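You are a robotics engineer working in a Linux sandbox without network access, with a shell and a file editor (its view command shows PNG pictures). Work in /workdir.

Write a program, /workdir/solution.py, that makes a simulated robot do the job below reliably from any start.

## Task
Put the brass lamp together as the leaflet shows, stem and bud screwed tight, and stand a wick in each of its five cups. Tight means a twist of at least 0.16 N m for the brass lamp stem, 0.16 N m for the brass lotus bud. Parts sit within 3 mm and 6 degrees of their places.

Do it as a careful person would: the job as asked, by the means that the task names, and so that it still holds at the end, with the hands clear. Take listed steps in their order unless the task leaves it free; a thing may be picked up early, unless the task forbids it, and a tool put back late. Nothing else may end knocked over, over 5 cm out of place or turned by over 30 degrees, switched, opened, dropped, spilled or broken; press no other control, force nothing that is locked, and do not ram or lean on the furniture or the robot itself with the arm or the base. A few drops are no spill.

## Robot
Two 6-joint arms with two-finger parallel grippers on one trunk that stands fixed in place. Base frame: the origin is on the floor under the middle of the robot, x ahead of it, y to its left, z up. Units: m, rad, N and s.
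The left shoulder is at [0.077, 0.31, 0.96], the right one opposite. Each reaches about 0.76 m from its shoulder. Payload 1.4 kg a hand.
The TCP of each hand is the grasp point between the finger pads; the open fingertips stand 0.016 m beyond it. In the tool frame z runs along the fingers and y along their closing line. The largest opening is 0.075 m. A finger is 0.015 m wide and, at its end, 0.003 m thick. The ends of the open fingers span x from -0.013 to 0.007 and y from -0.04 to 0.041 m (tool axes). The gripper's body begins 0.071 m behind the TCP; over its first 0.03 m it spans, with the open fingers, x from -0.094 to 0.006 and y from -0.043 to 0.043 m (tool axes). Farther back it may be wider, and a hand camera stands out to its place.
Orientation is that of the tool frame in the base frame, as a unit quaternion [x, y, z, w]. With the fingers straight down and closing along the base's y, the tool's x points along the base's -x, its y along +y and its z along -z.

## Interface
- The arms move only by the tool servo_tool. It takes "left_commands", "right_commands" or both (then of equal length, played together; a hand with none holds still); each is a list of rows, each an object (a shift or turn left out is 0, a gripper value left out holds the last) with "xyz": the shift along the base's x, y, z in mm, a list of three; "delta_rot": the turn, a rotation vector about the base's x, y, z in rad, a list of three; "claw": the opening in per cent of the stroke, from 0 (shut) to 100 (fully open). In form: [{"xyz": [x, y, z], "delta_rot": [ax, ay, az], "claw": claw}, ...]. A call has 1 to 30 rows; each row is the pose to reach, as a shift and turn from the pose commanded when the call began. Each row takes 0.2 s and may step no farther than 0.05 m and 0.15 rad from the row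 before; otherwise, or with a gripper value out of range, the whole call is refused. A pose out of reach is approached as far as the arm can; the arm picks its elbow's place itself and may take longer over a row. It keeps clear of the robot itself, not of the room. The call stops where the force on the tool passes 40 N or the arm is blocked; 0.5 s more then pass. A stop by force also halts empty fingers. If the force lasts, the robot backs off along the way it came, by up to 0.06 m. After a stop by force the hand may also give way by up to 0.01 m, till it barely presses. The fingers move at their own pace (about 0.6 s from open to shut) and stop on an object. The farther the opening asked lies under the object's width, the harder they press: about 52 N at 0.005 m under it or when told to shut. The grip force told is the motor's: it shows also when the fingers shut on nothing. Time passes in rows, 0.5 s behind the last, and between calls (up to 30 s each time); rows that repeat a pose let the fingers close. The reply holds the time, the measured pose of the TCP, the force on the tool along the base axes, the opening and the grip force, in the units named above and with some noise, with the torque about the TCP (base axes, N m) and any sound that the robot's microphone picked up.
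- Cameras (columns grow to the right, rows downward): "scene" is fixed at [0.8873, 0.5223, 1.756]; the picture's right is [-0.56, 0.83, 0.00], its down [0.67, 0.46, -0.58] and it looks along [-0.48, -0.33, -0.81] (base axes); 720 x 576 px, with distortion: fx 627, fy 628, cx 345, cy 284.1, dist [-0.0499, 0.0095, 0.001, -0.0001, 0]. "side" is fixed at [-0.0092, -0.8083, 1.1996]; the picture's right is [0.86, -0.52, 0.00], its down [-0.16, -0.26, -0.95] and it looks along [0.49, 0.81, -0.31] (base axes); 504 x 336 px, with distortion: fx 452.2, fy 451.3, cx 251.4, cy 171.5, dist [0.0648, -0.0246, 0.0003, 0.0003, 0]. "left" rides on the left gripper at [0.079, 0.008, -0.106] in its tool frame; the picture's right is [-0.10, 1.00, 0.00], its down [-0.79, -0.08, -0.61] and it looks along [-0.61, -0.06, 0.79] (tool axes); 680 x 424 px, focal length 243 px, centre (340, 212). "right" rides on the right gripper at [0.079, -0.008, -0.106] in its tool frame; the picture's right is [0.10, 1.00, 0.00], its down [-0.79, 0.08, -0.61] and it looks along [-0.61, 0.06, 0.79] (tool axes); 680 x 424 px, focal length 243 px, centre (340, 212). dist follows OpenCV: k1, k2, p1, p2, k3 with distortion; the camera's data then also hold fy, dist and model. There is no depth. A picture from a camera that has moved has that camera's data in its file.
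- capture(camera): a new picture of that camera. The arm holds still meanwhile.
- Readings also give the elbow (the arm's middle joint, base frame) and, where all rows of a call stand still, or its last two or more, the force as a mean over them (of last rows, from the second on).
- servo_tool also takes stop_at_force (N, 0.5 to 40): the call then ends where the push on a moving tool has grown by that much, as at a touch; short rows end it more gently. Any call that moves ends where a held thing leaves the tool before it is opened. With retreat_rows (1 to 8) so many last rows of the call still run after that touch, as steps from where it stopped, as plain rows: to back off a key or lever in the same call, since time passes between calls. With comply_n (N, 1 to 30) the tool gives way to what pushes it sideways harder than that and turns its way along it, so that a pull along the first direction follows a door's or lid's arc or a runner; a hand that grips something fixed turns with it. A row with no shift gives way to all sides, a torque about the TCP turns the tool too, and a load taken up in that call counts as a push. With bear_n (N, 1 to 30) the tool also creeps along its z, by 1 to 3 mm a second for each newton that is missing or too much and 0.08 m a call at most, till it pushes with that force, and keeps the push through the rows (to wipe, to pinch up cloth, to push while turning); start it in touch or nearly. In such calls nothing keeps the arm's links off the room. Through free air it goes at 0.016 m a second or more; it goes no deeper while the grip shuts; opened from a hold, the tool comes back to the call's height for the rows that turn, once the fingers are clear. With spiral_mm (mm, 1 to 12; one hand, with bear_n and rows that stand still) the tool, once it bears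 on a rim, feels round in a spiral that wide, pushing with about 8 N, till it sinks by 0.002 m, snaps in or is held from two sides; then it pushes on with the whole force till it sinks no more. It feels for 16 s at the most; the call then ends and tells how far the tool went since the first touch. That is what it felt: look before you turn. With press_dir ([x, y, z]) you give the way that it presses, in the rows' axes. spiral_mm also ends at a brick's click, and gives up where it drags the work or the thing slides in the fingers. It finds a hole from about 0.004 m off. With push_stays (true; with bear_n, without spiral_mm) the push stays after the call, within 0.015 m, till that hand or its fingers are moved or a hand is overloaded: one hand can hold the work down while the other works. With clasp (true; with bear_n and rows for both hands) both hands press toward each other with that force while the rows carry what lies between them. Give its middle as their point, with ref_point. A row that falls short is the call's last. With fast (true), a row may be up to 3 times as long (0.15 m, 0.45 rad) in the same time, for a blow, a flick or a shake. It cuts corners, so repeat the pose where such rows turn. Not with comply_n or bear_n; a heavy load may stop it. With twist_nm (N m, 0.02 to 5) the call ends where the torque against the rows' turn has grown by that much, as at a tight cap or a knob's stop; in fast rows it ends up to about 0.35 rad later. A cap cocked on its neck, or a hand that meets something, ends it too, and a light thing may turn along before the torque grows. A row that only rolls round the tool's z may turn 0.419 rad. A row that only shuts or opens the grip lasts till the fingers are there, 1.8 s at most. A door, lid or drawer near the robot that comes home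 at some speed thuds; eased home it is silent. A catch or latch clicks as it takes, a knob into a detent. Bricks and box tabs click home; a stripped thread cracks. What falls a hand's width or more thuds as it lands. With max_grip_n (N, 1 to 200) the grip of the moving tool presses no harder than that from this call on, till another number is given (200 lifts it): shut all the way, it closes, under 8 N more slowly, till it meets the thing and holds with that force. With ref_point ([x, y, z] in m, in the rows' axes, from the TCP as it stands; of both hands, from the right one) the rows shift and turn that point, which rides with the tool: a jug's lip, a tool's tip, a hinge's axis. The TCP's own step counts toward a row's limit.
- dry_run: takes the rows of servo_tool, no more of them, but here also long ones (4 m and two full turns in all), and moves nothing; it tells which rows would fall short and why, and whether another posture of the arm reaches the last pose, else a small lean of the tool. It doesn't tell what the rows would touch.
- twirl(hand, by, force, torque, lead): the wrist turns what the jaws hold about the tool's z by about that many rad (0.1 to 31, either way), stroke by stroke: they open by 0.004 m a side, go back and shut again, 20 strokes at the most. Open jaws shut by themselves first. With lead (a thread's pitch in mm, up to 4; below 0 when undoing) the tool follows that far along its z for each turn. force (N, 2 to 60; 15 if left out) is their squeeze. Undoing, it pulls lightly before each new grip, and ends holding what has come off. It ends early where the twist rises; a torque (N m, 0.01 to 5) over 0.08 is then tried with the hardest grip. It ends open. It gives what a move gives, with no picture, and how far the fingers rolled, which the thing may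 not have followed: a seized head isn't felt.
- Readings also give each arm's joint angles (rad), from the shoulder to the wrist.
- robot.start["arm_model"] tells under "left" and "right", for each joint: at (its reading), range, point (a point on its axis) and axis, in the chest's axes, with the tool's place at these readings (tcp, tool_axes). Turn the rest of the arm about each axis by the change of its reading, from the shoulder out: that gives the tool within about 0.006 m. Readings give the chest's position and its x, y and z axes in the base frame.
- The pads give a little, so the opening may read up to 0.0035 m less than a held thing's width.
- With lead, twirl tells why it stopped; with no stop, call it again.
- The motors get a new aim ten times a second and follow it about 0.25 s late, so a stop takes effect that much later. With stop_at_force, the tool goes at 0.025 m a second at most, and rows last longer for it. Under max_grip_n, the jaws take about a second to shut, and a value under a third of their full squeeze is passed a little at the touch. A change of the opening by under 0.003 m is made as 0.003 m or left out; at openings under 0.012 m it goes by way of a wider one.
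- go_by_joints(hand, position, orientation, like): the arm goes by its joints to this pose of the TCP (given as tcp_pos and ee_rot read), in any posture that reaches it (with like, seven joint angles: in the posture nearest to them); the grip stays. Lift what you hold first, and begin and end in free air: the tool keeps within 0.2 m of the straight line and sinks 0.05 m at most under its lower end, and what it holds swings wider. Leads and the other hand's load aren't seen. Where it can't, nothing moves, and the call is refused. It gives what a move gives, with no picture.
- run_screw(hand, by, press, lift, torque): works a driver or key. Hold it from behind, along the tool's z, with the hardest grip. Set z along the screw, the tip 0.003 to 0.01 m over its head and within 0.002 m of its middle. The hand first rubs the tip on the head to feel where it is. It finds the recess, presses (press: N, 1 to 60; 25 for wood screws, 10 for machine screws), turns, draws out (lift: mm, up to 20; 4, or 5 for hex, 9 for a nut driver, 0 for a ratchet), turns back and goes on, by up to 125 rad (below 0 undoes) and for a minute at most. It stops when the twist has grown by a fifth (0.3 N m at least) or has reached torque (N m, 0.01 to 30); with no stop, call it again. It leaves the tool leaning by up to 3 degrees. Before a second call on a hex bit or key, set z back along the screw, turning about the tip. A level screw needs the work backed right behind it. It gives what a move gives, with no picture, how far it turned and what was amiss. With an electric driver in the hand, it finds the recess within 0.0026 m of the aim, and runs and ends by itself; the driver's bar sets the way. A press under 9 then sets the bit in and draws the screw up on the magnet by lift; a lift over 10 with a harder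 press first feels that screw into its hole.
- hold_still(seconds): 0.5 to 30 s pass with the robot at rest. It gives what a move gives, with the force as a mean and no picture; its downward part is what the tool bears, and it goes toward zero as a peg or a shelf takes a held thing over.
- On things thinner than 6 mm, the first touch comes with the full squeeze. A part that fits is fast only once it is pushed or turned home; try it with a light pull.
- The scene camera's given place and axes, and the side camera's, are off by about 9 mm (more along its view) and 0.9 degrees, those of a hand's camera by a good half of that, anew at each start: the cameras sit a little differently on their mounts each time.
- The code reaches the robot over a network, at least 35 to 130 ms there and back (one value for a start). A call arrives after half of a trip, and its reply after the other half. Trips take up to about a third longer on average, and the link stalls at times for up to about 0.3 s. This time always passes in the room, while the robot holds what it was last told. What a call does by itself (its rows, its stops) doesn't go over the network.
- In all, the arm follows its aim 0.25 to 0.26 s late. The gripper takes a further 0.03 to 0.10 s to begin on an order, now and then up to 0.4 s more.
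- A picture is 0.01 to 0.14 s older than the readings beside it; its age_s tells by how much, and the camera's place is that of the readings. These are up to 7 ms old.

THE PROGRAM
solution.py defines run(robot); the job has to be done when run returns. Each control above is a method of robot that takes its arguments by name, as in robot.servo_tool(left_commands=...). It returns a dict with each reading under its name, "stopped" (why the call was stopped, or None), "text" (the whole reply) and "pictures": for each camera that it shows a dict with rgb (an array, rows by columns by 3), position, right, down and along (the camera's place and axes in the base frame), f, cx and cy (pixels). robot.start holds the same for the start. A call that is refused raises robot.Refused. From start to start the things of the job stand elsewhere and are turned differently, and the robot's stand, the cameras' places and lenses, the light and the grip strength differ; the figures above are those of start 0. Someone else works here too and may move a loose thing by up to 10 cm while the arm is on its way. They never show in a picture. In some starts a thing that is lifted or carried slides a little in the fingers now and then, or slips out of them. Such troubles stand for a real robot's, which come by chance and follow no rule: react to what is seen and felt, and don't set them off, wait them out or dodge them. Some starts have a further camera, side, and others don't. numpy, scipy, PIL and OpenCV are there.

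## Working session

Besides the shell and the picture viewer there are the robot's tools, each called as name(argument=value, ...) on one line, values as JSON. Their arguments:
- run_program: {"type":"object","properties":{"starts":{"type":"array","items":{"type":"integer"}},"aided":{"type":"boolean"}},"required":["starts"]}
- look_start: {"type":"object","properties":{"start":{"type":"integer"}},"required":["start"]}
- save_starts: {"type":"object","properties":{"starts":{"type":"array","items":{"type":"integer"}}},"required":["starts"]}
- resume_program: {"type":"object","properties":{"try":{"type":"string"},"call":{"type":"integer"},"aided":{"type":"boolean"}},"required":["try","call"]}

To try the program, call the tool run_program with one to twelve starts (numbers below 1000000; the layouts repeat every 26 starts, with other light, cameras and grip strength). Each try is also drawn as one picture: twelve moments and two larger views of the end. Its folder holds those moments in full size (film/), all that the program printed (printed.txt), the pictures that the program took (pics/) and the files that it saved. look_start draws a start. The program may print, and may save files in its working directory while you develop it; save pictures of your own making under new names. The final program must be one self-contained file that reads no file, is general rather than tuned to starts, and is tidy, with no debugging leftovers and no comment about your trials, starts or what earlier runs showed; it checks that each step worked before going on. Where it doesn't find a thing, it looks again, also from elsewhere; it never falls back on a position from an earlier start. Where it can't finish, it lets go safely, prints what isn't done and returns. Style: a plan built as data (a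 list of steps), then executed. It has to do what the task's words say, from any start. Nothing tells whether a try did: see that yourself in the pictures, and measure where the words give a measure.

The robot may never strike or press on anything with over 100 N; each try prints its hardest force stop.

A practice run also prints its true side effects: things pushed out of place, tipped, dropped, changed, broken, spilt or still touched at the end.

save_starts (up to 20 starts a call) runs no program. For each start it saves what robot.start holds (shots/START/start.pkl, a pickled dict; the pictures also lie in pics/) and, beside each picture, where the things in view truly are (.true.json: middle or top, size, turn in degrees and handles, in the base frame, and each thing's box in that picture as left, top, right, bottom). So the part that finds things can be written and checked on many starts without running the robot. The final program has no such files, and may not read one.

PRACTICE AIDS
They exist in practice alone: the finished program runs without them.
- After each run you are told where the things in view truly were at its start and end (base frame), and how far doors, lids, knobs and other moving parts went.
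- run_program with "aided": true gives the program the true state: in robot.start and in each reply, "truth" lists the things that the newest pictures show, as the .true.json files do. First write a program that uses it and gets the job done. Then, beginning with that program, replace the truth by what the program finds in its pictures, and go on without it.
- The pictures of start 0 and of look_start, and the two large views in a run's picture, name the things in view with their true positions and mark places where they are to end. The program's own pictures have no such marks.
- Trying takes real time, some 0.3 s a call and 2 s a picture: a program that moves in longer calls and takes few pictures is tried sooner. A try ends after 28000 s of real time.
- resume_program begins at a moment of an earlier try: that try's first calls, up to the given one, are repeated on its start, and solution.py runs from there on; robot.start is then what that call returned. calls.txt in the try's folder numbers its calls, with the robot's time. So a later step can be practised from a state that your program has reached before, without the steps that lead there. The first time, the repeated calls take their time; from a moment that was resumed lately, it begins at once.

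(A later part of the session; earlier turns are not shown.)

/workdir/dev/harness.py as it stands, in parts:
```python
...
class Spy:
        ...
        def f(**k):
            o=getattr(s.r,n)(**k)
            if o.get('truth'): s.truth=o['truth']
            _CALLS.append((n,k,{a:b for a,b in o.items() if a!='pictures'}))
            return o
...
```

```bash
cd /workdir; for s in 206 200 208; do echo == $s; sed -n '/STEP stand the stem/,$p' runs/034_start$s/out.txt | grep -v "spot " | cut -c1-200 | head -90; done
```

```text
== 206
[67] STEP stand the stem on the foot t=None
[67] move left [0.15 0.56 1.07] 3
[69] move right [ 0.5082 -0.1935  0.8447] 3
[71] move right [ 0.514  -0.225   0.8527] 2
[73] refind stem [ 0.9  1.   1.  -4.   0.6 -1.3] tilt 0 match 0.92 colour 0.78 [26, 27]
[73] route stem right 0.2 [ 0.696  0.123 -0.707 -0.001 -0.     0.095] 36 
[73] move right [ 0.4953 -0.2059  0.8948] 2
[75] refind stem [ 0.6 -1.2  2.   0.7  0.8 -0.2] tilt 0 match 0.91 colour 0.84 [26, 27, 28]
[76] approach [ 0.3 -1.3 -0.5 -0.5  4.6  1.8]
[77] approach [-0.3  0.5 -0.5 -0.4 -0.6 -3.9]
[78] gripped stem 22.6 [ 1.4 -0.2  0.9  0.9 -2.2  3.9]
[82] INJECT stem [ 0.5399 -0.1976  0.8047] tilt 17
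[84] TROUBLE stand the stem on the foot test drop of the stem
[88] move right [ 0.5222 -0.1491  0.9358] 2
[90] move right [ 0.4867 -0.276   0.9408] 2
[92] seek stem [ 0.5447 -0.1888  0.7715] [(array([ 0.5949, -0.1585,  0.7746]), np.float64(0.96))]
[92] move right [ 0.541  -0.174   0.8473] 2
[94] move right [ 0.5501 -0.1012  0.8369] 2
[96] refind stem [ 0.  -1.1  1.7 -6.2  6.2 -3.7] tilt 99 match 0.96 colour 0.87 [31, 32]
[96] route stem right 16.8 [ 0.814  0.296  0.5   -0.011 -0.004  0.004] 34 relay
[96] move right [ 0.5234 -0.1868  0.8387] 2
[98] refind stem [-0.1 -0.7  2.2 -1.6 -0.1  0.7] tilt 99 match 0.96 colour 0.89 [31, 32, 33]
[99] approach [-0.5  0.1 -0.4  1.1  0.8 -3.2]
[100] gripped stem 24.9 [ 0.6  0.   0.4  0.7 -1.   3.6]
[102] move right [ 0.358  -0.0484  0.8293] 2
[104] held stem [  -0.7   -0.3  -31.5 -326.2  324.5    2.1] match 0.82 w 23.6 [34]
[105] approach [-0.4 -0.2 -0.5 -4.   0.7  0.5]
[106] down [ 1.4  0.4 -0.7  0.8 -7.9 -4.2] rise 0.0
[109] move right [ 0.15 -0.56  1.07] 2
[111] move left [0.4011 0.0066 0.826 ] 3
[114] move left [ 0.3859 -0.0033  0.8282] 2
[116] refind stem [ -4.   -4.3   0.8 -11.1  12.2  -8.4] tilt 91 match 0.92 colour 0.95 [35, 36]
[116] route stem left 2.5 [ 0.814  0.296 -0.5   -0.005 -0.002  0.039] 36 
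[116] move left [ 0.398  -0.0104  0.8258] 2
[118] refind stem [-1.8  0.4  1.6  4.5 -0.9  2. ] tilt 90 match 0.94 colour 0.92 [35, 36, 37]
[119] approach [ 0.1 -0.   0.3  0.5  0.1  0. ]
[120] gripped stem 26.3 [-0.5 -0.3 -0.4 -0.5  0.1 -0.9]
[122] move left [0.4122 0.1582 0.8599] 3
[124] move left [0.4291 0.1682 0.8612] 2
[126] lamp [-0.4  1.1 -0.7  1.4 -2.2  0.4] match 0.90 [38, 39]
[126] held stem [-0.5  0.4 -0.3  6.4 10.1  5. ] match 0.88 w 26.3 [39]
[126] move left [0.4556 0.1746 0.8775] 3
[128] lamp [ 0.  -1.  -0.3 -0.7  0.3 -0.7] match 0.91 [38, 39, 40]
[128] held stem [ -0.    0.   -0.1 -11.3 -27.5  -0.1] match 0.95 w 26.3 [40]
[128] stud [ 0.5  0.3  0.5  0.4 -4.3 -0.8] 0.86 [ 0.8  0.9 21.1]
[129] thread 8 [-4.3  0.6 -2.3] [ 0.  -0.1 -0.6]
[130] thread 8 [-1.4  1.2 -9.2] [-1.9  0.6 -2.4]
[131] lamp [ 0.   1.1  0.1  0.5 -0.6  0.8] match 0.89 [38, 39, 41]
[131] held stem [  0.   -0.   -0.  -11.  -20.3  -0. ] match 0.95 w 26.3 [41]
[131] stud [ 0.4  0.2  0.7 -1.4 -2.  -0.6] 0.91 [ 0.4 -0.2 -9.4]
[135] move left [0.4033 0.1613 0.911 ] 2
[137] lamp [-0.2 -0.7  0.2 -0.5  0.7  1.7] match 0.93 [42, 43]
[137] seat stem [-0.4  0.1 -0.1] tilt 0.2 match 0.92 [42, 43]
[137] checkpoint s4
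[137] DONE t=None
== 200
[65] STEP stand the stem on the foot t=None
[65] move left [0.15 0.56 1.07] 3
[67] move right [ 0.4505 -0.2509  0.8447] 3
[69] move right [ 0.4611 -0.2893  0.868 ] 2
[71] refind stem [-1.8 -2.2 -0.2  3.4  4.8 -1.5] tilt 0 match 0.91 colour 0.83 [26, 27]
[71] route stem right 0.2 [ 0.696  0.123 -0.707 -0.001 -0.     0.095] 36 
[71] move right [ 0.4345 -0.2673  0.8949] 2
[73] refind stem [-0.9  1.9  1.1 -0.3  0.4 -1.6] tilt 0 match 0.92 colour 0.87 [26, 27, 28]
[74] approach [-1.1 -0.8 -0.7  2.5  2.2 -4.8]
[75] approach [ 0.2 -0.3  0.  -2.6 -0.6  2.3]
[76] gripped stem 23.1 [ 0.2  0.2 -0.1  2.5 -0.1 -2.5]
[80] INJECT stem [ 0.4801 -0.2619  0.806 ] tilt 17
[82] TROUBLE stand the stem on the foot test drop of the stem
[86] move right [ 0.4575 -0.2896  0.9466] 2
[88] move right [ 0.4026 -0.2508  0.9318] 2
[90] seek stem [ 0.4801 -0.2808  0.7715] [(array([ 0.5521, -0.2824,  0.7727]), np.float64(0.91))]
[90] move right [ 0.4978 -0.2927  0.8456] 2
[93] move right [ 0.4931 -0.3341  0.8161] 2
[96] refind stem [-2.7 -1.6 -0.2 12.1 18.7 14.1] tilt 96 match 0.92 colour 0.80 [31, 32]
[96] route stem right 16.8 [ 0.814 -0.296  0.5   -0.011  0.004  0.004] 34 relay
[96] move right [ 0.4738 -0.2577  0.8324] 2
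[98] refind stem [ 0.5  1.8  0.3 -0.4 -0.2 -1.7] tilt 96 match 0.91 colour 0.86 [31, 32, 33]
[99] approach [ 0.2 -0.6  0.2 -0.  -0.1 -0.6]
[100] gripped stem 25.5 [-0.3  0.6 -0.2 -0.   0.3  0.6]
[102] move right [ 0.3258 -0.0969  0.8285] 3
[105] held stem [   0.6   -4.9  -23.2 -413.1   -2.2   -8.5] match 0.84 w 23.5 [34]
[106] approach [ -2.1  -2.2  -3.3 -11.7  14.   -3.4]
[107] approach [-0.5  0.1 -3.8 -2.5  1.2 -1.6]
[108] approach [  1.8  -2.   -2.5 -11.6  -5.2  -3.7]
[109] down [ 0.2  3.3  2.1 18.3 -1.   6.2] rise 0.0
[112] move right [0.3224 0.0026 0.8336] 3
[114] move right [ 0.3731 -0.0413  0.849 ] 2
[116] refind stem [  3.3   1.6  -0.1 -27.9   0.3 -15.7] tilt 91 match 0.95 colour 0.89 [35, 36]
[116] route stem left 2.2 [ 0.664 -0.242 -0.707 -0.005  0.002  0.04 ] 36 
[116] move right [ 0.15 -0.56  1.07] 2
[118] move left [ 0.3288 -0.0195  0.8179] 3
[121] refind stem [-2.   1.9 -0.7 14.5  0.  -9.4] tilt 90 match 0.92 colour 0.89 [35, 36, 37]
[122] approach [ 0.5 -0.3 -0.7 -1.8  4.5 -0.9]
[123] gripped stem 26.2 [-0.1 -0.2  1.1  1.5 -2.8  5.8]
[125] move left [0.4548 0.0854 0.9128] 2
[127] move left [0.4918 0.0792 0.8703] 2
[129] lamp [-1.3 -0.  -2.3  1.1  5.8  1.3] match 0.91 [38, 39]
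[129] held stem [ 0.2  0.3  0.1 -3.5  1.4  1.9] match 0.83 w 26.2 [39]
[129] move left [0.4571 0.1013 0.8787] 3
[131] lamp [ 0.6 -0.   2.7  2.   5.9 -0.7] match 0.94 [38, 39, 40]
[131] held stem [ 0.1  0.1  1.  16.1 -6.9 -0.1] match 0.72 w 26.2 [40]
[131] stud [-0.1  0.2  2.   0.7  1.8  0.3] 0.85 [-1.4  0.6 15.7]
[132] thread 8 [-5.  -1.1 -1.8] [-0.8  0.5 -0.4]
[133] thread 8 [-0.7  0.2 -7.4] [ 2.3 -2.6 -2.6]
[134] lamp [-0.1 -1.   0.5  1.4  6.3 -3.4] match 0.93 [38, 39, 41]
[134] held stem [-0.2 -0.   0.7 15.4 -4.4  0.1] match 0.72 w 26.2 [41]
[134] stud [0.  0.2 2.  0.4 0.8 0.3] 0.89 [-0.5  2.5 -7.3]
[138] move left [0.4114 0.0974 0.8536] 2
[140] lamp [ 0.6  1.3 -1.5 -2.3  1.  -2.8] match 0.82 [42, 43]
[140] seat stem [-0.3 -0.9  1.1] tilt 0.2 match 0.81 [42, 43]
[140] checkpoint s4
[140] DONE t=None
== 208
[67] STEP stand the stem on the foot t=None
[67] move left [0.15 0.56 1.07] 3
[69] move right [ 0.6106 -0.2269  0.8651] 2
[72] move right [ 0.6296 -0.2127  0.8675] 2
[74] refind stem [-1.8 -0.  -0.1 -0.1  7.7  0. ] tilt 0 match 0.87 colour 0.84 [26, 27]
[74] route stem right 0.4 [ 0.853  0.15  -0.5   -0.002 -0.     0.095] 36 
[74] move right [ 0.5837 -0.2233  0.8842] 2
[76] refind stem [-0.3 -0.5  0.6 -0.4  0.2  0.5] tilt 0 match 0.89 colour 0.85 [26, 27, 28]
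[77] approach [ 0.4  0.1  0.7  2.  -2.6 -1.3]
[78] gripped stem 23.1 [-0.4  0.  -0.7 -1.5  2.9 -4.1]
[82] INJECT stem [ 0.6323 -0.2102  0.7989] tilt 17
[84] TROUBLE stand the stem on the foot test drop of the stem
[88] move right [ 0.5585 -0.278   0.9305] 2
[90] move right [ 0.5729 -0.1618  0.9522] 2
[92] seek stem [ 0.6307 -0.2036  0.7715] [(array([ 0.728 , -0.2021,  0.7694]), np.float64(0.96))]
[92] move right [ 0.6613 -0.1451  0.8428] 2
[94] move right [ 0.6552 -0.2479  0.8798] 2
[96] refind stem [-2.1 -3.   1.6 -3.   3.7 -4.3] tilt 90 match 0.97 colour 0.77 [31, 32]
[96] route stem right 21.2 [ 0.542  0.455  0.707 -0.008 -0.007  0.001] 34 relay
[96] move right [ 0.6649 -0.282   0.8145] 2
[98] refind stem [ 1.1 -1.  -0.5  4.4 -1.1  6. ] tilt 90 match 0.96 colour 0.79 [31, 32, 33]
[99] approach [ 0.9  0.2  0.9  1.3 -1.3  0.4]
[100] approach [ 0.4 -0.3 -0.8 -1.3 -2.2  2.2]
[101] gripped stem 23.6 [ 0.1  0.3  1.   0.9  3.  -1.6]
[103] move right [ 0.5497 -0.0536  0.8289] 2
[105] held stem [   1.2  -17.7  -17.7 -348.4    9.9  -18.8] match 0.77 w 23.6 [34]
[106] approach [-20.    6.2 -20.1 -14.2  87.7  18.7]
[106] TROUBLE stand the stem on the foot the hand is blocked
[109] move right [ 0.5191 -0.008   0.8408] 3
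[111] held stem [  -0.5  -10.1  -28.2    5.5  549.7 -195.6] match 0.80 w 23.6 [35]
[114] move right [ 0.4755 -0.0299  0.9334] 2
[116] held stem [ 0.   0.5 -0.7 -2.7 -3.6 -0.7] match 0.89 w 23.6 [36]
[117] approach [ -2.4  -2.5  -1.7 -14.2  12.3   0.8]
[118] approach [  1.5   0.4   2.2   3.1 -10.5  -3.7]
[119] approach [ 0.7  0.1  1.9 -0.7 -3.3  2.8]
[120] down [ 0.6  0.7  2.   2.2 -3.8  0.4] rise 0.0
[123] move right [ 0.5389 -0.0712  0.8813] 3
[125] move right [0.4146 0.0021 0.8671] 3
[127] refind stem [ -4.2  -2.1  -1.5   8.4 -56.5  -3.8] tilt 168 match 0.21 colour 0.01 [37, 38]
[127] move right [0.4082 0.029  0.8648] 2
[129] move right [ 0.5188 -0.0736  0.9055] 3
[131] refind stem [-1.3 -1.5 -0.6 -6.9 -8.1 -1.8] tilt 171 match 0.20 colour 0.09 [37, 38, 39, 40]
[131] TROUBLE stand the stem on the foot the stem is no longer there
[135] move right [ 0.4776 -0.0634  0.9454] 2
[137] move right [ 0.3981 -0.0325  0.9513] 2
[139] seek stem [ 0.4835 -0.0302  0.7715] [(array([ 0.445 , -0.069 ,  0.7757]), np.float64(0.93))]
[139] move right [ 0.15 -0.56  1.07] 2
[141] move left [ 0.4439 -0.0455  0.8174] 3
[144] move left [ 0.4435 -0.0514  0.8374] 2
[146] refind stem [ -2.8   1.3   2.5 -12.5  21.7 -17.7] tilt 91 match 0.97 colour 0.92 [43, 44]
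[146] route stem left 4.3 [ 0.951 -0.168 -0.259 -0.005  0.001  0.037] 36 
[146] move left [ 0.4278 -0.0692  0.8293] 2
[148] refind stem [ 0.3 -0.4  1.9 16.  -9.3 18. ] tilt 90 match 0.97 colour 0.84 [43, 44, 45]
[149] approach [  2.3  -1.1   2.7  -9.2 -14.2   1.5]
[150] approach [-0.2  0.1 -0.3  3.4  5.2  0.9]
[151] gripped stem 26.4 [ 0.9 -0.4  0.2 -4.5 -8.7 -0.8]
[153] move left [0.5103 0.2099 0.8656] 3
[155] move left [0.5337 0.1491 0.8602] 3
[157] lamp [-0.5  0.7 -0.2  4.8  0.5  1.9] match 0.89 [46, 47]
[157] held stem [  1.1   1.   -0.8 -10.    8.2   1.4] match 0.85 w 26.4 [47]
[157] move left [0.5502 0.1725 0.8777] 3
[159] lamp [-0.  -0.2 -1.2  3.3  0.7 -0. ] match 0.89 [46, 47, 48]
[159] held stem [ 0.4 -0.1 -0.3  0.6 -0.6  0. ] match 0.92 w 26.2 [48]
[159] stud [-0.4  0.4  0.4 -0.4 -4.7  0.4] 0.87 [ 1.8  1.3 23.2]
[160] thread 5 [-3.1  1.2 -0.7] [-2.3  1.  -1.9]
[161] thread 5 [ 4.6  0.3 -0.6] [ 2.1 -0.5 -1.8]
[163] lamp [-0.2 -1.3  0.9  2.5 -1.8 -0.6] match 0.86 [46, 47, 49]
[163] held stem [  1.1  -0.1   0.8  -1.1 -10.8   0. ] match 0.84 w 26.2 [49]
[163] stud [-0.7  0.3  0.4  0.8 -2.5  0.1] 0.92 [ 5.8  0.4 20.1]
[164] thread 5 [-4.1  0.3 -1.2] [-2.7  1.5 -0.7]
[165] thread 5 [ 3.3  1.2 -1.5] [-1.4  1.3  0.5]
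[167] lamp [ 0.2  1.   0.2  2.4 -1.2  0. ] match 0.87 [46, 47, 50]
[167] held stem [-1.1  0.1 -0.9  2.7 18.1  0.1] match 0.91 w 26.2 [50]
[167] stud [-0.3  0.3  0.3  0.4 -1.9  0.3] 0.89 [-1.4  0.4 19.5]
[168] thread 5 [-3.   0.2 -2. ] [-1.6  0.8  0.1]
[169] thread 5 [-0.1 -1.8 -9.7] [-1.6 -1.  -0.1]
[170] lamp [ 0.1  0.6 -0.4  3.6 -0.8  1.4] match 0.86 [46, 47, 51]
[170] held stem [ 1.6 -0.3  1.   8.7 -4.6  0.1] match 0.93 w 26.4 [51]
[170] stud [-0.4  0.2  0.4  1.  -2.1  0.8] 0.85 [ 1.8  0.  -8.3]
[174] move left [0.544  0.1012 0.8749] 3
[176] lamp [-0.1 -4.3 -0.3  1.3 -8.2  0.1] match 0.87 [52, 53]
[176] seat stem [-1.  -0.2 -0.4] tilt 0.1 match 0.89 [52, 53]
[176] checkpoint s4
[176] DONE t=None
```

View /workdir/runs/034_start206/film.png

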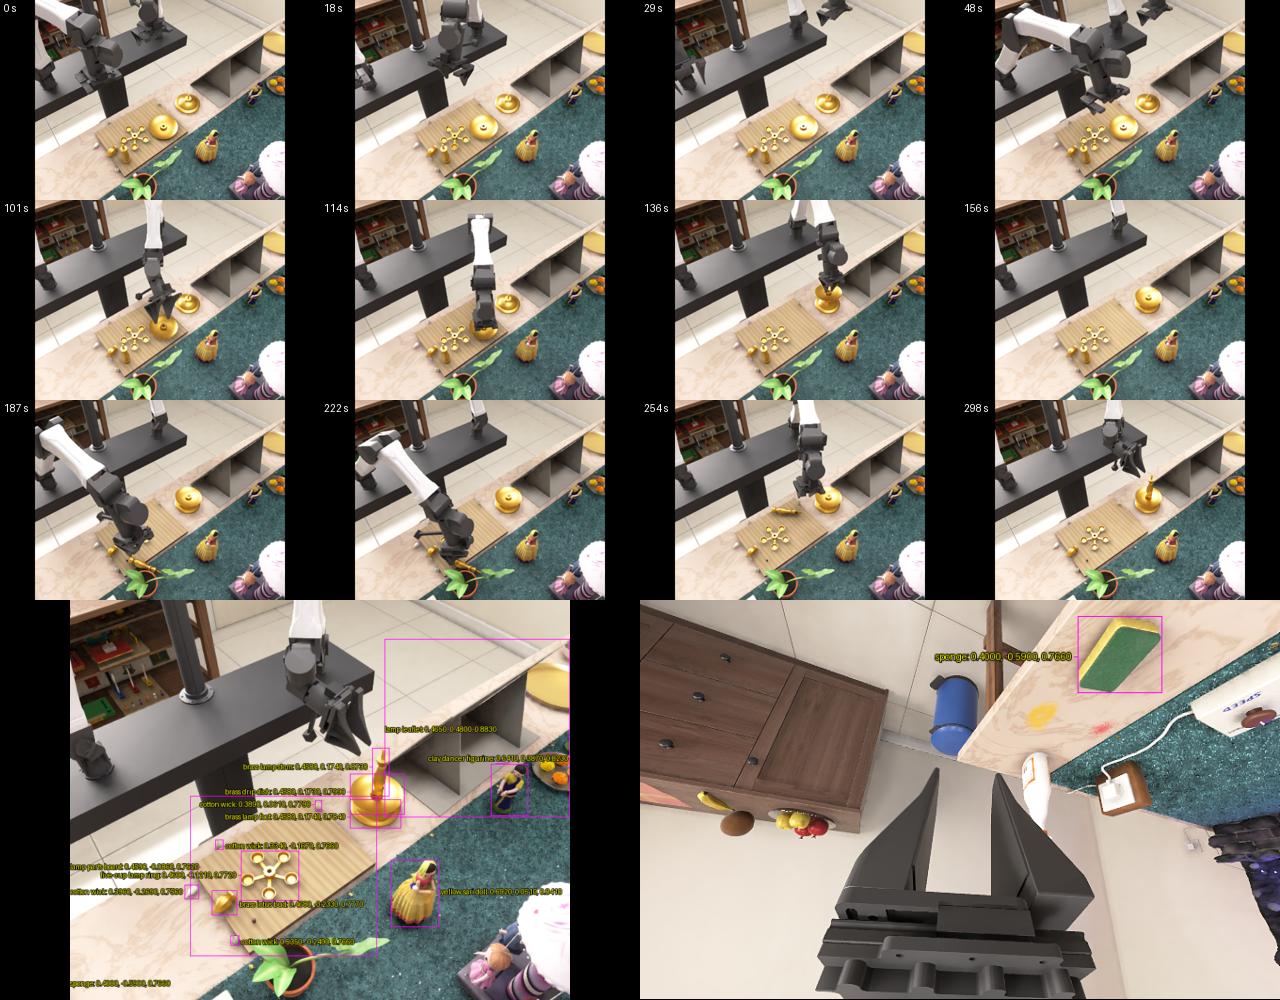

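```bash
cd /workdir/dev; sed -n 1,110p src/50_scene.py
```

```text
# ---------------------------------------------------------------- finding things

BOARD_SIZE = np.array([0.23, 0.31])
PEG = np.array([0.07, -0.115, 0.0])  # on the board, where the stem is kept
TRUNK = np.array([(-9, -9, 0), (0.168, 9, 0.925)])


def box_distance(points, low, high):
    beyond = np.array([np.maximum(low[k] - points[..., k], points[..., k] - high[k]) for k in range(3)], np.float32)
    return np.sqrt((np.maximum(beyond, 0) ** 2).sum(0)) + np.minimum(beyond.max(0), 0)


def parts_distance(points, parts):
    gaps = np.ones(points.shape[:-1])
    for part in parts:
        near = box_distance(points, part.middle, part.middle) < part.reach + 0.06
        gaps[near] = np.minimum(gaps[near], part.distance(points[near]))
    return gaps


def floor_plan(views, height, step, contrast):
    """Places at this height, and one contrast of the colour that the views mostly show there (nan: not seen)."""
    places = grid((0.12, -0.55, height), (0.85, 0.4, height), step)[:, :, 0]
    layers = []
    for view in views:
        pixels = view.project(places)
        seen = view.shows(pixels) & (unit(view.eye - places)[..., 2] > 0.45)
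        layers.append(np.where(seen, sample(view.colour[..., contrast], pixels), np.nan))
    layers = np.sort(layers, 0)
    return places, np.take_along_axis(layers, np.isfinite(layers).sum(0, keepdims=True) // 3, 0)[0]


def find_board(views, step=2 * MM):
    """The pose of the wooden parts board, by its yellow against the counter."""
    places, yellow = floor_plan(views, BOARD, step, YELLOW)
    yellow = np.clip(np.nan_to_num(yellow, nan=0.12), 0.08, 0.26)
    around, best = grid((-0.21, -0.21, 0), (0.21, 0.21, 0), step)[:, :, 0], (-np.inf, None)
    for yaw in np.arange(-20, 20.1, 0.5) * DEG:
        edge = (abs(transform(turn("z", -yaw), around))[..., :2] - BOARD_SIZE / 2).max(-1)
        band = -np.clip(edge / step, -1, 1) * np.exp(-(edge / (8 * MM)) ** 2)
        _, top, _, (col, row) = cv2.minMaxLoc(cv2.filter2D(yellow, -1, np.float32(band - abs(band) * band.sum() / abs(band).sum())))
        if top > best[0]:
            best = top, shift(*places[row, col]) @ turn("z", yaw)
    return best[1]


def find_mat(views, board):
    """A pose on the floor under the front edge of the dark mat, behind the middle of the board."""
    places, bright = floor_plan(views, TABLE, 2 * MM, BRIGHT)
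    near = np.isfinite(bright) & (abs(places - board[:3, 3] - (0.13, 0, 0)) < (0.05, 0.3, 1)).all(-1)
    places, bright = places[near], bright[near]
    bright = np.sign(bright - np.percentile(bright, (10, 80)).mean())
    poses = (shift(*board[:2, 3]) @ turn("z", np.arange(-6, 6.1, 0.25) * DEG)[:, None] @ shift(np.arange(105, 160) * MM)).reshape(-1, 4, 4)
    return min(poses, key=lambda pose: bright @ ((places - pose[:3, 3]) @ pose[:3, 0] > 0))


def round_spots(shape, views, places):
    """How well the views show, at each place, a round thing of the size and colour of the shape's core."""
    total, count = np.zeros(len(places)), np.zeros(len(places))
    for view in views:
        local = transform(inverse(view.camera), places)
        scale = 2 * view.lens[0, 0] / np.maximum(norm(local) + local[:, 2], 1e-3)
        levels = np.round(2 * np.log2(scale * shape.core_radius / SPOT)).astype(int)
        seen = view.shows(view.project(places)) & (levels >= -1)
        for level in np.unique(levels[seen]):
            chosen = seen & (levels == level)
            total[chosen] += sample(view.roundness(level, shape.brass), view.on_sphere(local[chosen], level))
        count += seen
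    return total / (count + 1.5)


def leanings(tilts, yaws=(0.0,)):
    """Turns that tilt a part by each (degrees, count) in so many directions."""
    return np.array([turn("z", heading) @ turn("y", tilt * DEG) @ turn("z", yaw - heading)
                     for tilt, count in tilts for heading in np.arange(count) * 2 * np.pi / count for yaw in yaws])


RING_TURNS = leanings(((0, 1), (17, 6), (33, 10), (47, 14), (61, 16)), np.arange(0, 72, 9) * DEG)


def cups_round(views, hubs):
    """How well the views show the ring's cups round each of these places, for each of its turns."""
    cups = hubs[:, None, None] + transform(RING_TURNS, CUPS[:, :3, 3])
    shown, lowest = np.zeros(cups.shape[:2]), cups[..., 2].min(2)
    able = (lowest > TABLE) & ((lowest < BOARD + 20 * MM) | (RING_TURNS[:, 2, 2] > 0.8))  # leaning steeply, it has a cup on the ground
    shown[able] = round_spots(RING, views, cups[able].reshape(-1, 3)).reshape(-1, len(CUPS)).mean(1)
    return shown


def guesses(shape, core, ground, views):
    """Poses to try for a part whose core is at this place, each with whether it stands on the ground."""
    if abs(core[2] - shape.core - ground) < max(6 * MM, shape.core):
        for yaw in np.arange(0, 72, 12) * DEG if shape is RING else [0.0]:
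            yield shift(*core[:2], ground) @ turn("z", yaw), True
    if shape is RING:
        turns = RING_TURNS[np.argsort(cups_round(views, core[None])[0])[-6:]]
    else:
        turns = leanings({STEM: ((18, 8), (40, 6), (92, 20)), BUD: ((40, 6), (92, 10)), WICK: ((40, 6), (92, 10))}.get(shape, ((0, 1), (18, 5))))
    for height in (shape.core, 6 * MM) if shape is STEM else (shape.core,):  # the stem's base looks as round as its core
        for turned in turns:
            yield shift(*core) @ turned @ shift(z=-height), False


def best_views(part, views, others, count):
    """The views that show most of the part, the best one last."""
    worth = [visible_outline(part, view, others)[3].sum() / norm(view.eye - part.middle) for view in views]
    return [views[i] for i in np.argsort(worth)[-count:] if worth[i] > 0]
```

```bash
cd /workdir; ls runs/034_start206/film; python - <<'E'
import glob,cv2,numpy as np
rows=[]
for s in (206,200,208):
    fs=sorted(glob.glob(f'runs/034_start{s}/film/*scene*')) or sorted(glob.glob(f'runs/034_start{s}/film/*'))
    ims=[cv2.imread(f) for f in fs]
    ims=[i for i in ims if i.shape[:2]==(576,720)]
    print(s,len(ims),[f.split('/')[-1] for f in fs])
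    rows.append(np.hstack([i[330:576,150:450] for i in ims[6:12]]))
cv2.imwrite('/tmp/plant.png',np.vstack(rows))
E
sed -n 110,272p dev/src/50_scene.py
```

```text
00_0s.png
01_18s.png
02_29s.png
03_48s.png
04_101s.png
05_114s.png
06_136s.png
07_156s.png
08_187s.png
09_222s.png
10_254s.png
11_298s.png
206 0 ['00_0s.png', '01_18s.png', '02_29s.png', '03_48s.png', '04_101s.png', '05_114s.png', '06_136s.png', '07_156s.png', '08_187s.png', '09_222s.png', '10_254s.png', '11_298s.png']


def best_fit(trials, views, screens, reaches=(11, 8, 6, 4, 3, 2, 2)):
    """Fit each (part, doubt) and give the best part; a later one has to be clearly better."""
    best = None
    for part, doubt in trials:
        fit_outline(part, views, doubt, screens, reaches)
        if best is None or part.match > best.match + 0.04:
            best = part
    return best


def right_way_round(part, views, screens):
    """A lying part looks much the same turned a little or end for end, and the ring upside down; gives what fits best."""
    if not 0.4 < part.match < 0.85:
        return part
    if part.shape is RING:
        poses = part.pose @ shift(z=np.array([10, 16]) * MM) @ turn("x", np.pi)
    elif part.tilt > 45 * DEG:
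        yaws, tilts = np.transpose([(0, 72), (0, 110), (15, 92), (-15, 92), (180, 85), (180, 105)]) * DEG
        core = shift(*transform(part.pose, part.shape.core * UP)) @ turn("z", np.arctan2(part.pose[1, 2], part.pose[0, 2]))
        poses = core @ turn("z", yaws) @ turn("y", tilts) @ shift(z=-part.shape.core)
    else:
        return part
    return best_fit([(Part(part.shape, pose), ANYHOW) for pose in (part.pose, *poses)], views, screens)


def search(shape, views, places, scene, wanted):
    """Parts of this shape whose cores lie among the places, the best matches first."""
    scores, found = round_spots(shape, views, places), []
    if shape is RING:
        hubs = np.sort(np.argsort(scores)[-6000:])
        scores[hubs] += 2 * np.concatenate([cups_round(views, batch).max(1) for batch in np.array_split(places[hubs], 24)])
    for _ in range(2 * wanted + 7):
        core, score = places[scores.argmax()], scores.max()
        if score < 0.1 or sum(part.match > 0.78 for part in found) >= wanted:
            break
        scores[norm(places - core) < max(12 * MM, shape.core_radius / 3)] = 0
        others = scene.screens() + found
        near = best_views(Part(shape, shift(*core) @ shift(z=-shape.core)), views, others, 7)
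        trials = [(Part(shape, pose), STANDING if stands else ANYHOW) for pose, stands in guesses(shape, core, scene.ground(core), near)]
        for part, doubt in trials:
            fit_outline(part, near[-5:], doubt, reaches=(10, 6, 4) if shape.radius > 0.03 else (6, 4))
        trials = sorted(trials, key=lambda trial: -trial[0].match - 0.1 * (trial[1] is STANDING))[:4]
        for part, doubt in trials:
            fit_outline(part, near, doubt, others)
        part = max(trials, key=lambda trial: trial[0].match + 0.05 * (trial[1] is STANDING))[0]
        part = right_way_round(part, near[-4:], others)
        note("spot", shape.name, core, "%.2f" % score, "%.2f" % part.match, "%.0f" % (part.tilt / DEG), "%.2f" % colour_share(part, near, others))
        if part.match > max(0.55, 0 if shape.brass else 0.85 - score) and has_its_colour(part, near, others) and scene.holds(part):
            found = [other for other in found if other.match > part.match or not other.overlaps(part)]
            if not any(other.overlaps(part) for other in found):
                found.append(part)
                scores[part.distance(places) < 3 * MM] = 0
    return sorted(found, key=lambda part: -part.match)[:wanted]


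def colour_share(part, views, screens):
    """How much of the part shows in its proper colour, where nothing hides it."""
    shares = [[0.0]]
    for view in views:
        points = part.skin[::len(part.skin) // 150 + 1]
        sights = points[:, None] + (view.eye - points)[:, None] * np.geomspace(0.03, 0.7, 12)[:, None]
        pixels = view.project(points[parts_distance(sights, screens).min(1) > 0])
        shares.append(sample(view.likeness(part.brass), pixels)[view.shows(pixels)])
    return np.concatenate(shares).mean()


def has_its_colour(part, views, screens):
    """Glare may bleach a part, so less is asked of one whose outline is plain."""
    return colour_share(part, views, screens) > min(0.6, 1.35 - part.match)


def brassy_places(shape, pose, views, reach=0.13, count=8):
    """Poses round the given one where the views show brass all over the shape."""
    offsets = grid((-reach, -reach, 0), (reach, reach, 0), 5 * MM).reshape(-1, 3)
    skins = transform(pose, shape.skin[::8]) + offsets[:, None]
    shown = [(view.shows(pixels), sample(view.likeness(True), pixels)) for view in views for pixels in [view.project(skins)]]
    scores = sum((seen * brass).sum(1) for seen, brass in shown) / (sum(seen.sum(1) for seen, _ in shown) + 0.1 * skins.shape[1])
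    for _ in range(count):
        best = offsets[scores.argmax()]
        scores[norm(offsets - best) < 12 * MM] = 0
        yield shift(*best) @ pose


class Board:
    """The wooden parts board; its frame lies in the middle of its top."""
    reach, brass = norm(BOARD_SIZE) / 2, None

    def __init__(self, pose):
        self.pose, self.middle = pose, pose[:3, 3]

    def distance(self, points):
        return box_distance(transform(inverse(self.pose), points), np.r_[-BOARD_SIZE / 2, -0.1], np.r_[BOARD_SIZE / 2, 0])


class Scene:
    """Where the parts lie, and what else stands in the way."""

    def __init__(self, board, mat):
        self.board, self.mat, self.parts = Board(board), mat, []
        self.fixtures = {"counter": np.array([(-9, -9, 0), (9, 9, TABLE)]),  # boxes in the mat's frame
                         "mat": np.array([(0, -9, 0), (9, 9, MAT)]),
                         "figures": np.array([(0.037, -9, 0), (9, 9, 0.93)]),
                         "display": np.array([(0.141, -9, 0), (9, 9, 1.4)]),
                         "sponge": np.array([(-0.239, -9, 0), (9, -0.42, 0.785)]),
                         "leaflet": np.array([(-0.264, 0.42, 0), (9, 9, 1.02)])}

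    def mind_leaflet(self, foot):
        """The leaflet stands beyond the board and the foot."""
        self.fixtures["leaflet"][0, 1] = max(0.375, transform(inverse(self.mat), foot.middle)[1] + 0.09)

    def over_counter(self, points):
        """How far the points are behind the counter's front edge."""
        return transform(inverse(self.mat), points)[..., 0] + 0.274

    def ground(self, point):
        """The height of the level surface under a point."""
        for dish in (part for part in self.parts if part.shape is DISH):
            x, y, z = transform(inverse(dish.pose), point)
            if np.hypot(x, y) < 44 * MM and 0.5 * MM < z < 40 * MM:
                return dish.pose[2, 3] + 3 * MM
        on_board = self.board.distance(np.r_[point[:2], TABLE]) < 0
        return BOARD if on_board else TABLE if transform(inverse(self.mat), point)[0] < 0 else MAT

    def distance(self, points, parts):
        """How far the points are from the fixtures and from these parts; exact only nearby."""
        local = transform(inverse(self.mat), points)
        return np.min([self.board.distance(points), parts_distance(points, parts), box_distance(points, *TRUNK)]
                      + [box_distance(local, *box) for box in self.fixtures.values()], 0)

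    def without(self, *parts):
        return [part for part in self.parts if part not in parts]

    def screens(self, *parts):
        """What may hide these parts."""
        return self.without(*parts) + [Board(shift(z=-2 * MM) @ self.board.pose)]

    def holds(self, part):
        """Whether a part could rest there: on something, and in nothing but a wick, which it may have pushed aside."""
        others, sunk = self.without(part), max(TABLE - part.skin[:, 2].min(), -self.board.distance(part.skin).min())
        return (self.distance(part.skin - 5 * MM * UP, others).min() < 1.5 * MM and sunk < 7 * MM
                and not any(part.overlaps(other) for other in others if other.brass or not part.brass))

    def settled(self, part):
        """The part's pose, set exactly on the ground if it seems to rest there."""
        lowest = part.skin[part.skin[:, 2].argmin()]
        drop = lowest[2] - self.ground(lowest)
        return shift(z=-drop if abs(drop) < 4 * MM else 0) @ part.pose

    def places_for(self, shape, centre, reach):
        """Where the core of such a part could be, on the counter or on another part, within reach of the centre."""
        step, above = max(2.5 * MM, shape.core_radius / 8), max(shape.core, shape.core_radius / 3) + 8 * MM
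        low, high = centre[:2] - reach, centre[:2] + reach
        span = 0.6 * shape.radius * (shape is RING)  # leaning on another part, its hub hangs in the air
        places = [grid((*low, TABLE + 4 * MM), (*high, BOARD + above), step)]
        places += [grid(np.r_[np.maximum(part.skin.min(0)[:2] - 1.5 * span, low), max(BOARD + above, part.skin[:, 2].min() - span)],
                        np.r_[np.minimum(part.skin.max(0)[:2] + 1.5 * span, high), part.skin[:, 2].max() + above], step)
                   for part in self.parts]
        places = np.concatenate([block.reshape(-1, 3) for block in places])
        gaps = self.distance(places, self.parts)
        least = min(shape.core, shape.core_radius) * (0.75 if shape is STEM else 0.5)
        return places[(gaps > least) & (gaps < max(shape.core + 6 * MM, span))]Traceback (most recent call last):
  File "<stdin>", line 8, in <module>
    return _nx.concatenate(arrs, 1, dtype=dtype, casting=casting)
           ~~~~~~~~~~~~~~~^^^^^^^^^^^^^^^^^^^^^^^^^^^^^^^^^^^^^^^
ValueError: need at least one array to concatenate
```

View /tmp/plant.png

```text
The path /tmp/plant.png does not exist. Please provide a valid path.
```

```bash
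cd /workdir; python - <<'E'
import glob,cv2,numpy as np
rows=[]
for s in (206,200,208):
    fs=sorted(glob.glob(f'runs/034_start{s}/film/*'))
    ims=[cv2.imread(f) for f in fs]
    print(s,ims[0].shape,[f.split('/')[-1] for f in fs])
    h,w=ims[0].shape[:2]
    rows.append(np.hstack([cv2.resize(i[int(h*.5):,int(w*.15):int(w*.7)],(300,216)) for i in ims[6:12]]))
cv2.imwrite('/tmp/plant.png',np.vstack(rows))
E
```

```text
206 (400, 640, 3) ['00_0s.png', '01_18s.png', '02_29s.png', '03_48s.png', '04_101s.png', '05_114s.png', '06_136s.png', '07_156s.png', '08_187s.png', '09_222s.png', '10_254s.png', '11_298s.png']
200 (400, 640, 3) ['00_0s.png', '01_18s.png', '02_36s.png', '03_48s.png', '04_99s.png', '05_118s.png', '06_141s.png', '07_170s.png', '08_202s.png', '09_232s.png', '10_273s.png', '11_313s.png']
208 (400, 640, 3) ['00_0s.png', '01_18s.png', '02_36s.png', '03_88s.png', '04_110s.png', '05_132s.png', '06_158s.png', '07_188s.png', '08_226s.png', '09_274s.png', '10_348s.png', '11_403s.png']
```

View /tmp/plant.png

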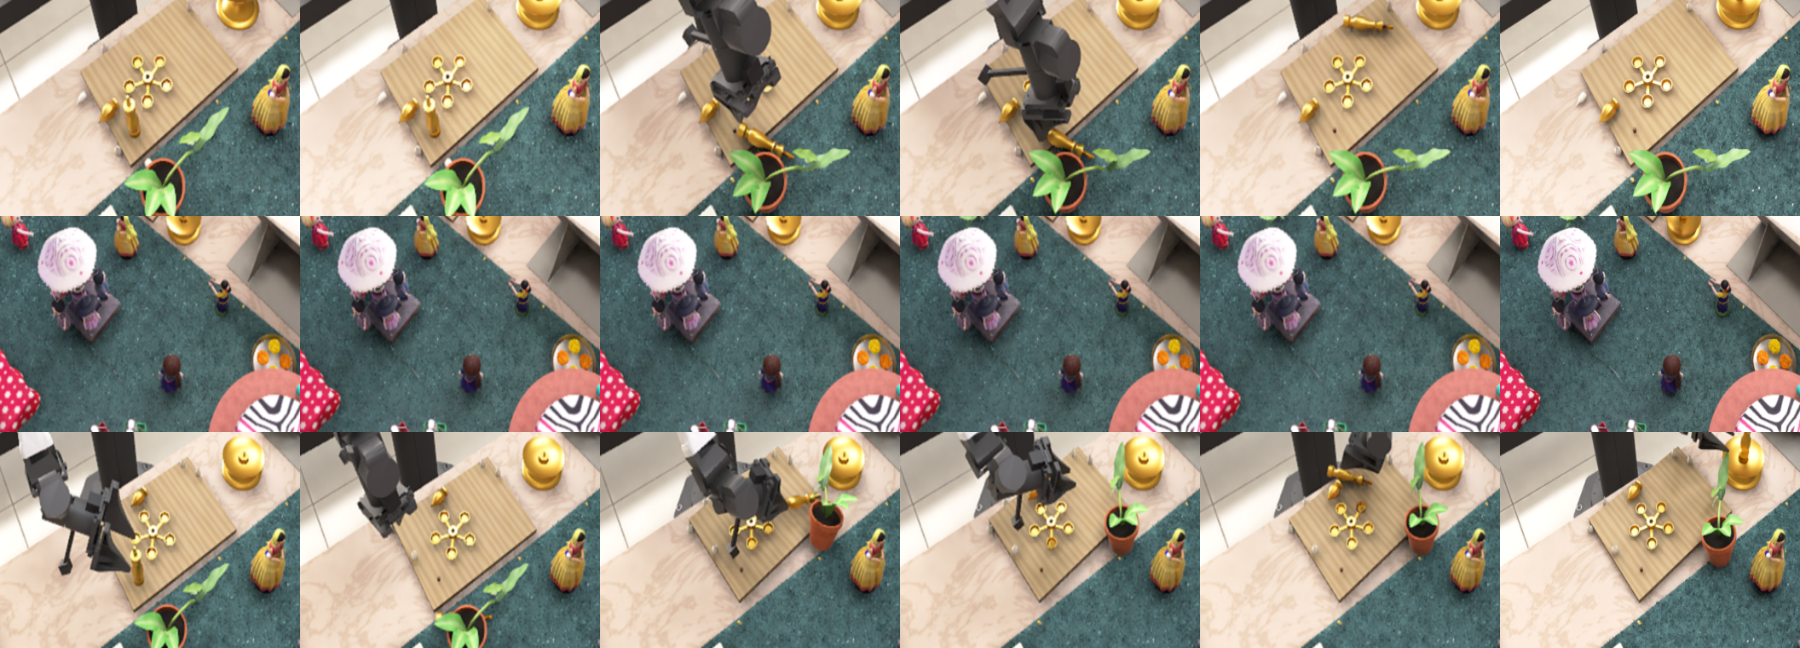

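```bash
cd /workdir; sed -n 76,104p runs/034_start206/calls.txt | cut -c1-120; ls runs/034_start206/pics | sed -n 26,40p; python - <<'E'
import glob,cv2,numpy as np
rows=[]
for s in (206,200):
    fs=sorted(glob.glob(f'runs/034_start{s}/pics/*.png')+glob.glob(f'runs/034_start{s}/pics/*.jpg'))
    print([f.split('/')[-1] for f in fs[-18:]])
E
sed -n 1,225p dev/src/10_arm.py | grep -n "def withdraw" -A22
```

```text
76 176.8 s servo_tool
77 179.6 s servo_tool
78 180.7 s servo_tool
79 181.5 s servo_tool
80 183.5 s servo_tool
81 185.2 s servo_tool
82 186.6 s servo_tool
83 189.3 s servo_tool
84 190.3 s servo_tool
85 191.1 s servo_tool
86 192.0 s servo_tool
87 192.8 s servo_tool
88 193.7 s servo_tool
89 196.7 s servo_tool
90 196.7 s capture
91 200.3 s servo_tool
92 200.3 s capture
93 208.2 s servo_tool
94 208.3 s capture
95 213.7 s servo_tool
96 213.7 s capture
97 218.5 s servo_tool
98 218.6 s capture
99 222.3 s servo_tool
100 223.3 s servo_tool
101 224.1 s servo_tool
102 226.1 s servo_tool
103 229.6 s servo_tool
104 229.7 s capture
024_right.png
027_right.json
027_right.png
029_right.json
029_right.png
032_right.json
032_right.png
034_right.json
034_right.png
037_right.json
037_right.png
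039_right.json
039_right.png
042_right.json
042_right.png
['089_right.png', '092_right.png', '094_right.png', '112_right.png', '114_right.png', '117_right.png', '119_right.png', '121_right.png', '128_right.png', '140_left.png', '142_left.png', '144_left.png', '151_left.png', '153_left.png', '156_left.png', '159_left.png', '163_left.png', '165_left.png']
['087_right.png', '090_right.png', '092_right.png', '110_right.png', '112_right.png', '116_right.png', '119_right.png', '122_right.png', '130_right.png', '140_right.png', '143_right.png', '149_left.png', '156_left.png', '158_left.png', '160_left.png', '163_left.png', '168_left.png', '170_left.png']
187:    def withdraw(self, goal):
188-        """Go straight toward the goal, as far as the joints allow."""
189-        path, slack = self.backward(straight(self.pose, goal, 7 * MM))
190-        within = np.minimum.accumulate(slack) > min(slack[0], 0.02) - 0.01
191-        self.run(path[within])
192-
193-    def approach(self, goal, back):
194-        """Come straight onto the goal from this far back, again if need be; gives the pose that had to be asked for."""
195-        asked, way = goal, unit(back)
196-        for _ in range(3):
197-            start = shift(*back) @ asked
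198-            self.follow([*straight(self.pose, start, 10 * MM), *straight(start, asked, 4 * MM)])
199-            miss = twist_between(self.pose, goal)
200-            note("approach", (miss * 1e3).round(1))
201-            if norm(miss[:3]) > 9 * MM:
202-                raise Trouble("the hand is blocked")
203-            miss[:3] -= way * (way @ miss[:3]) / 2  # along the way, friction makes the stop partly a matter of chance
204-            asked, back = nudged(asked, miss), way * 24 * MM
205-            if norm(miss[:3]) < 0.9 * MM:
206-                break
207-        return asked
208-
209-    def placing(self, goal):
```

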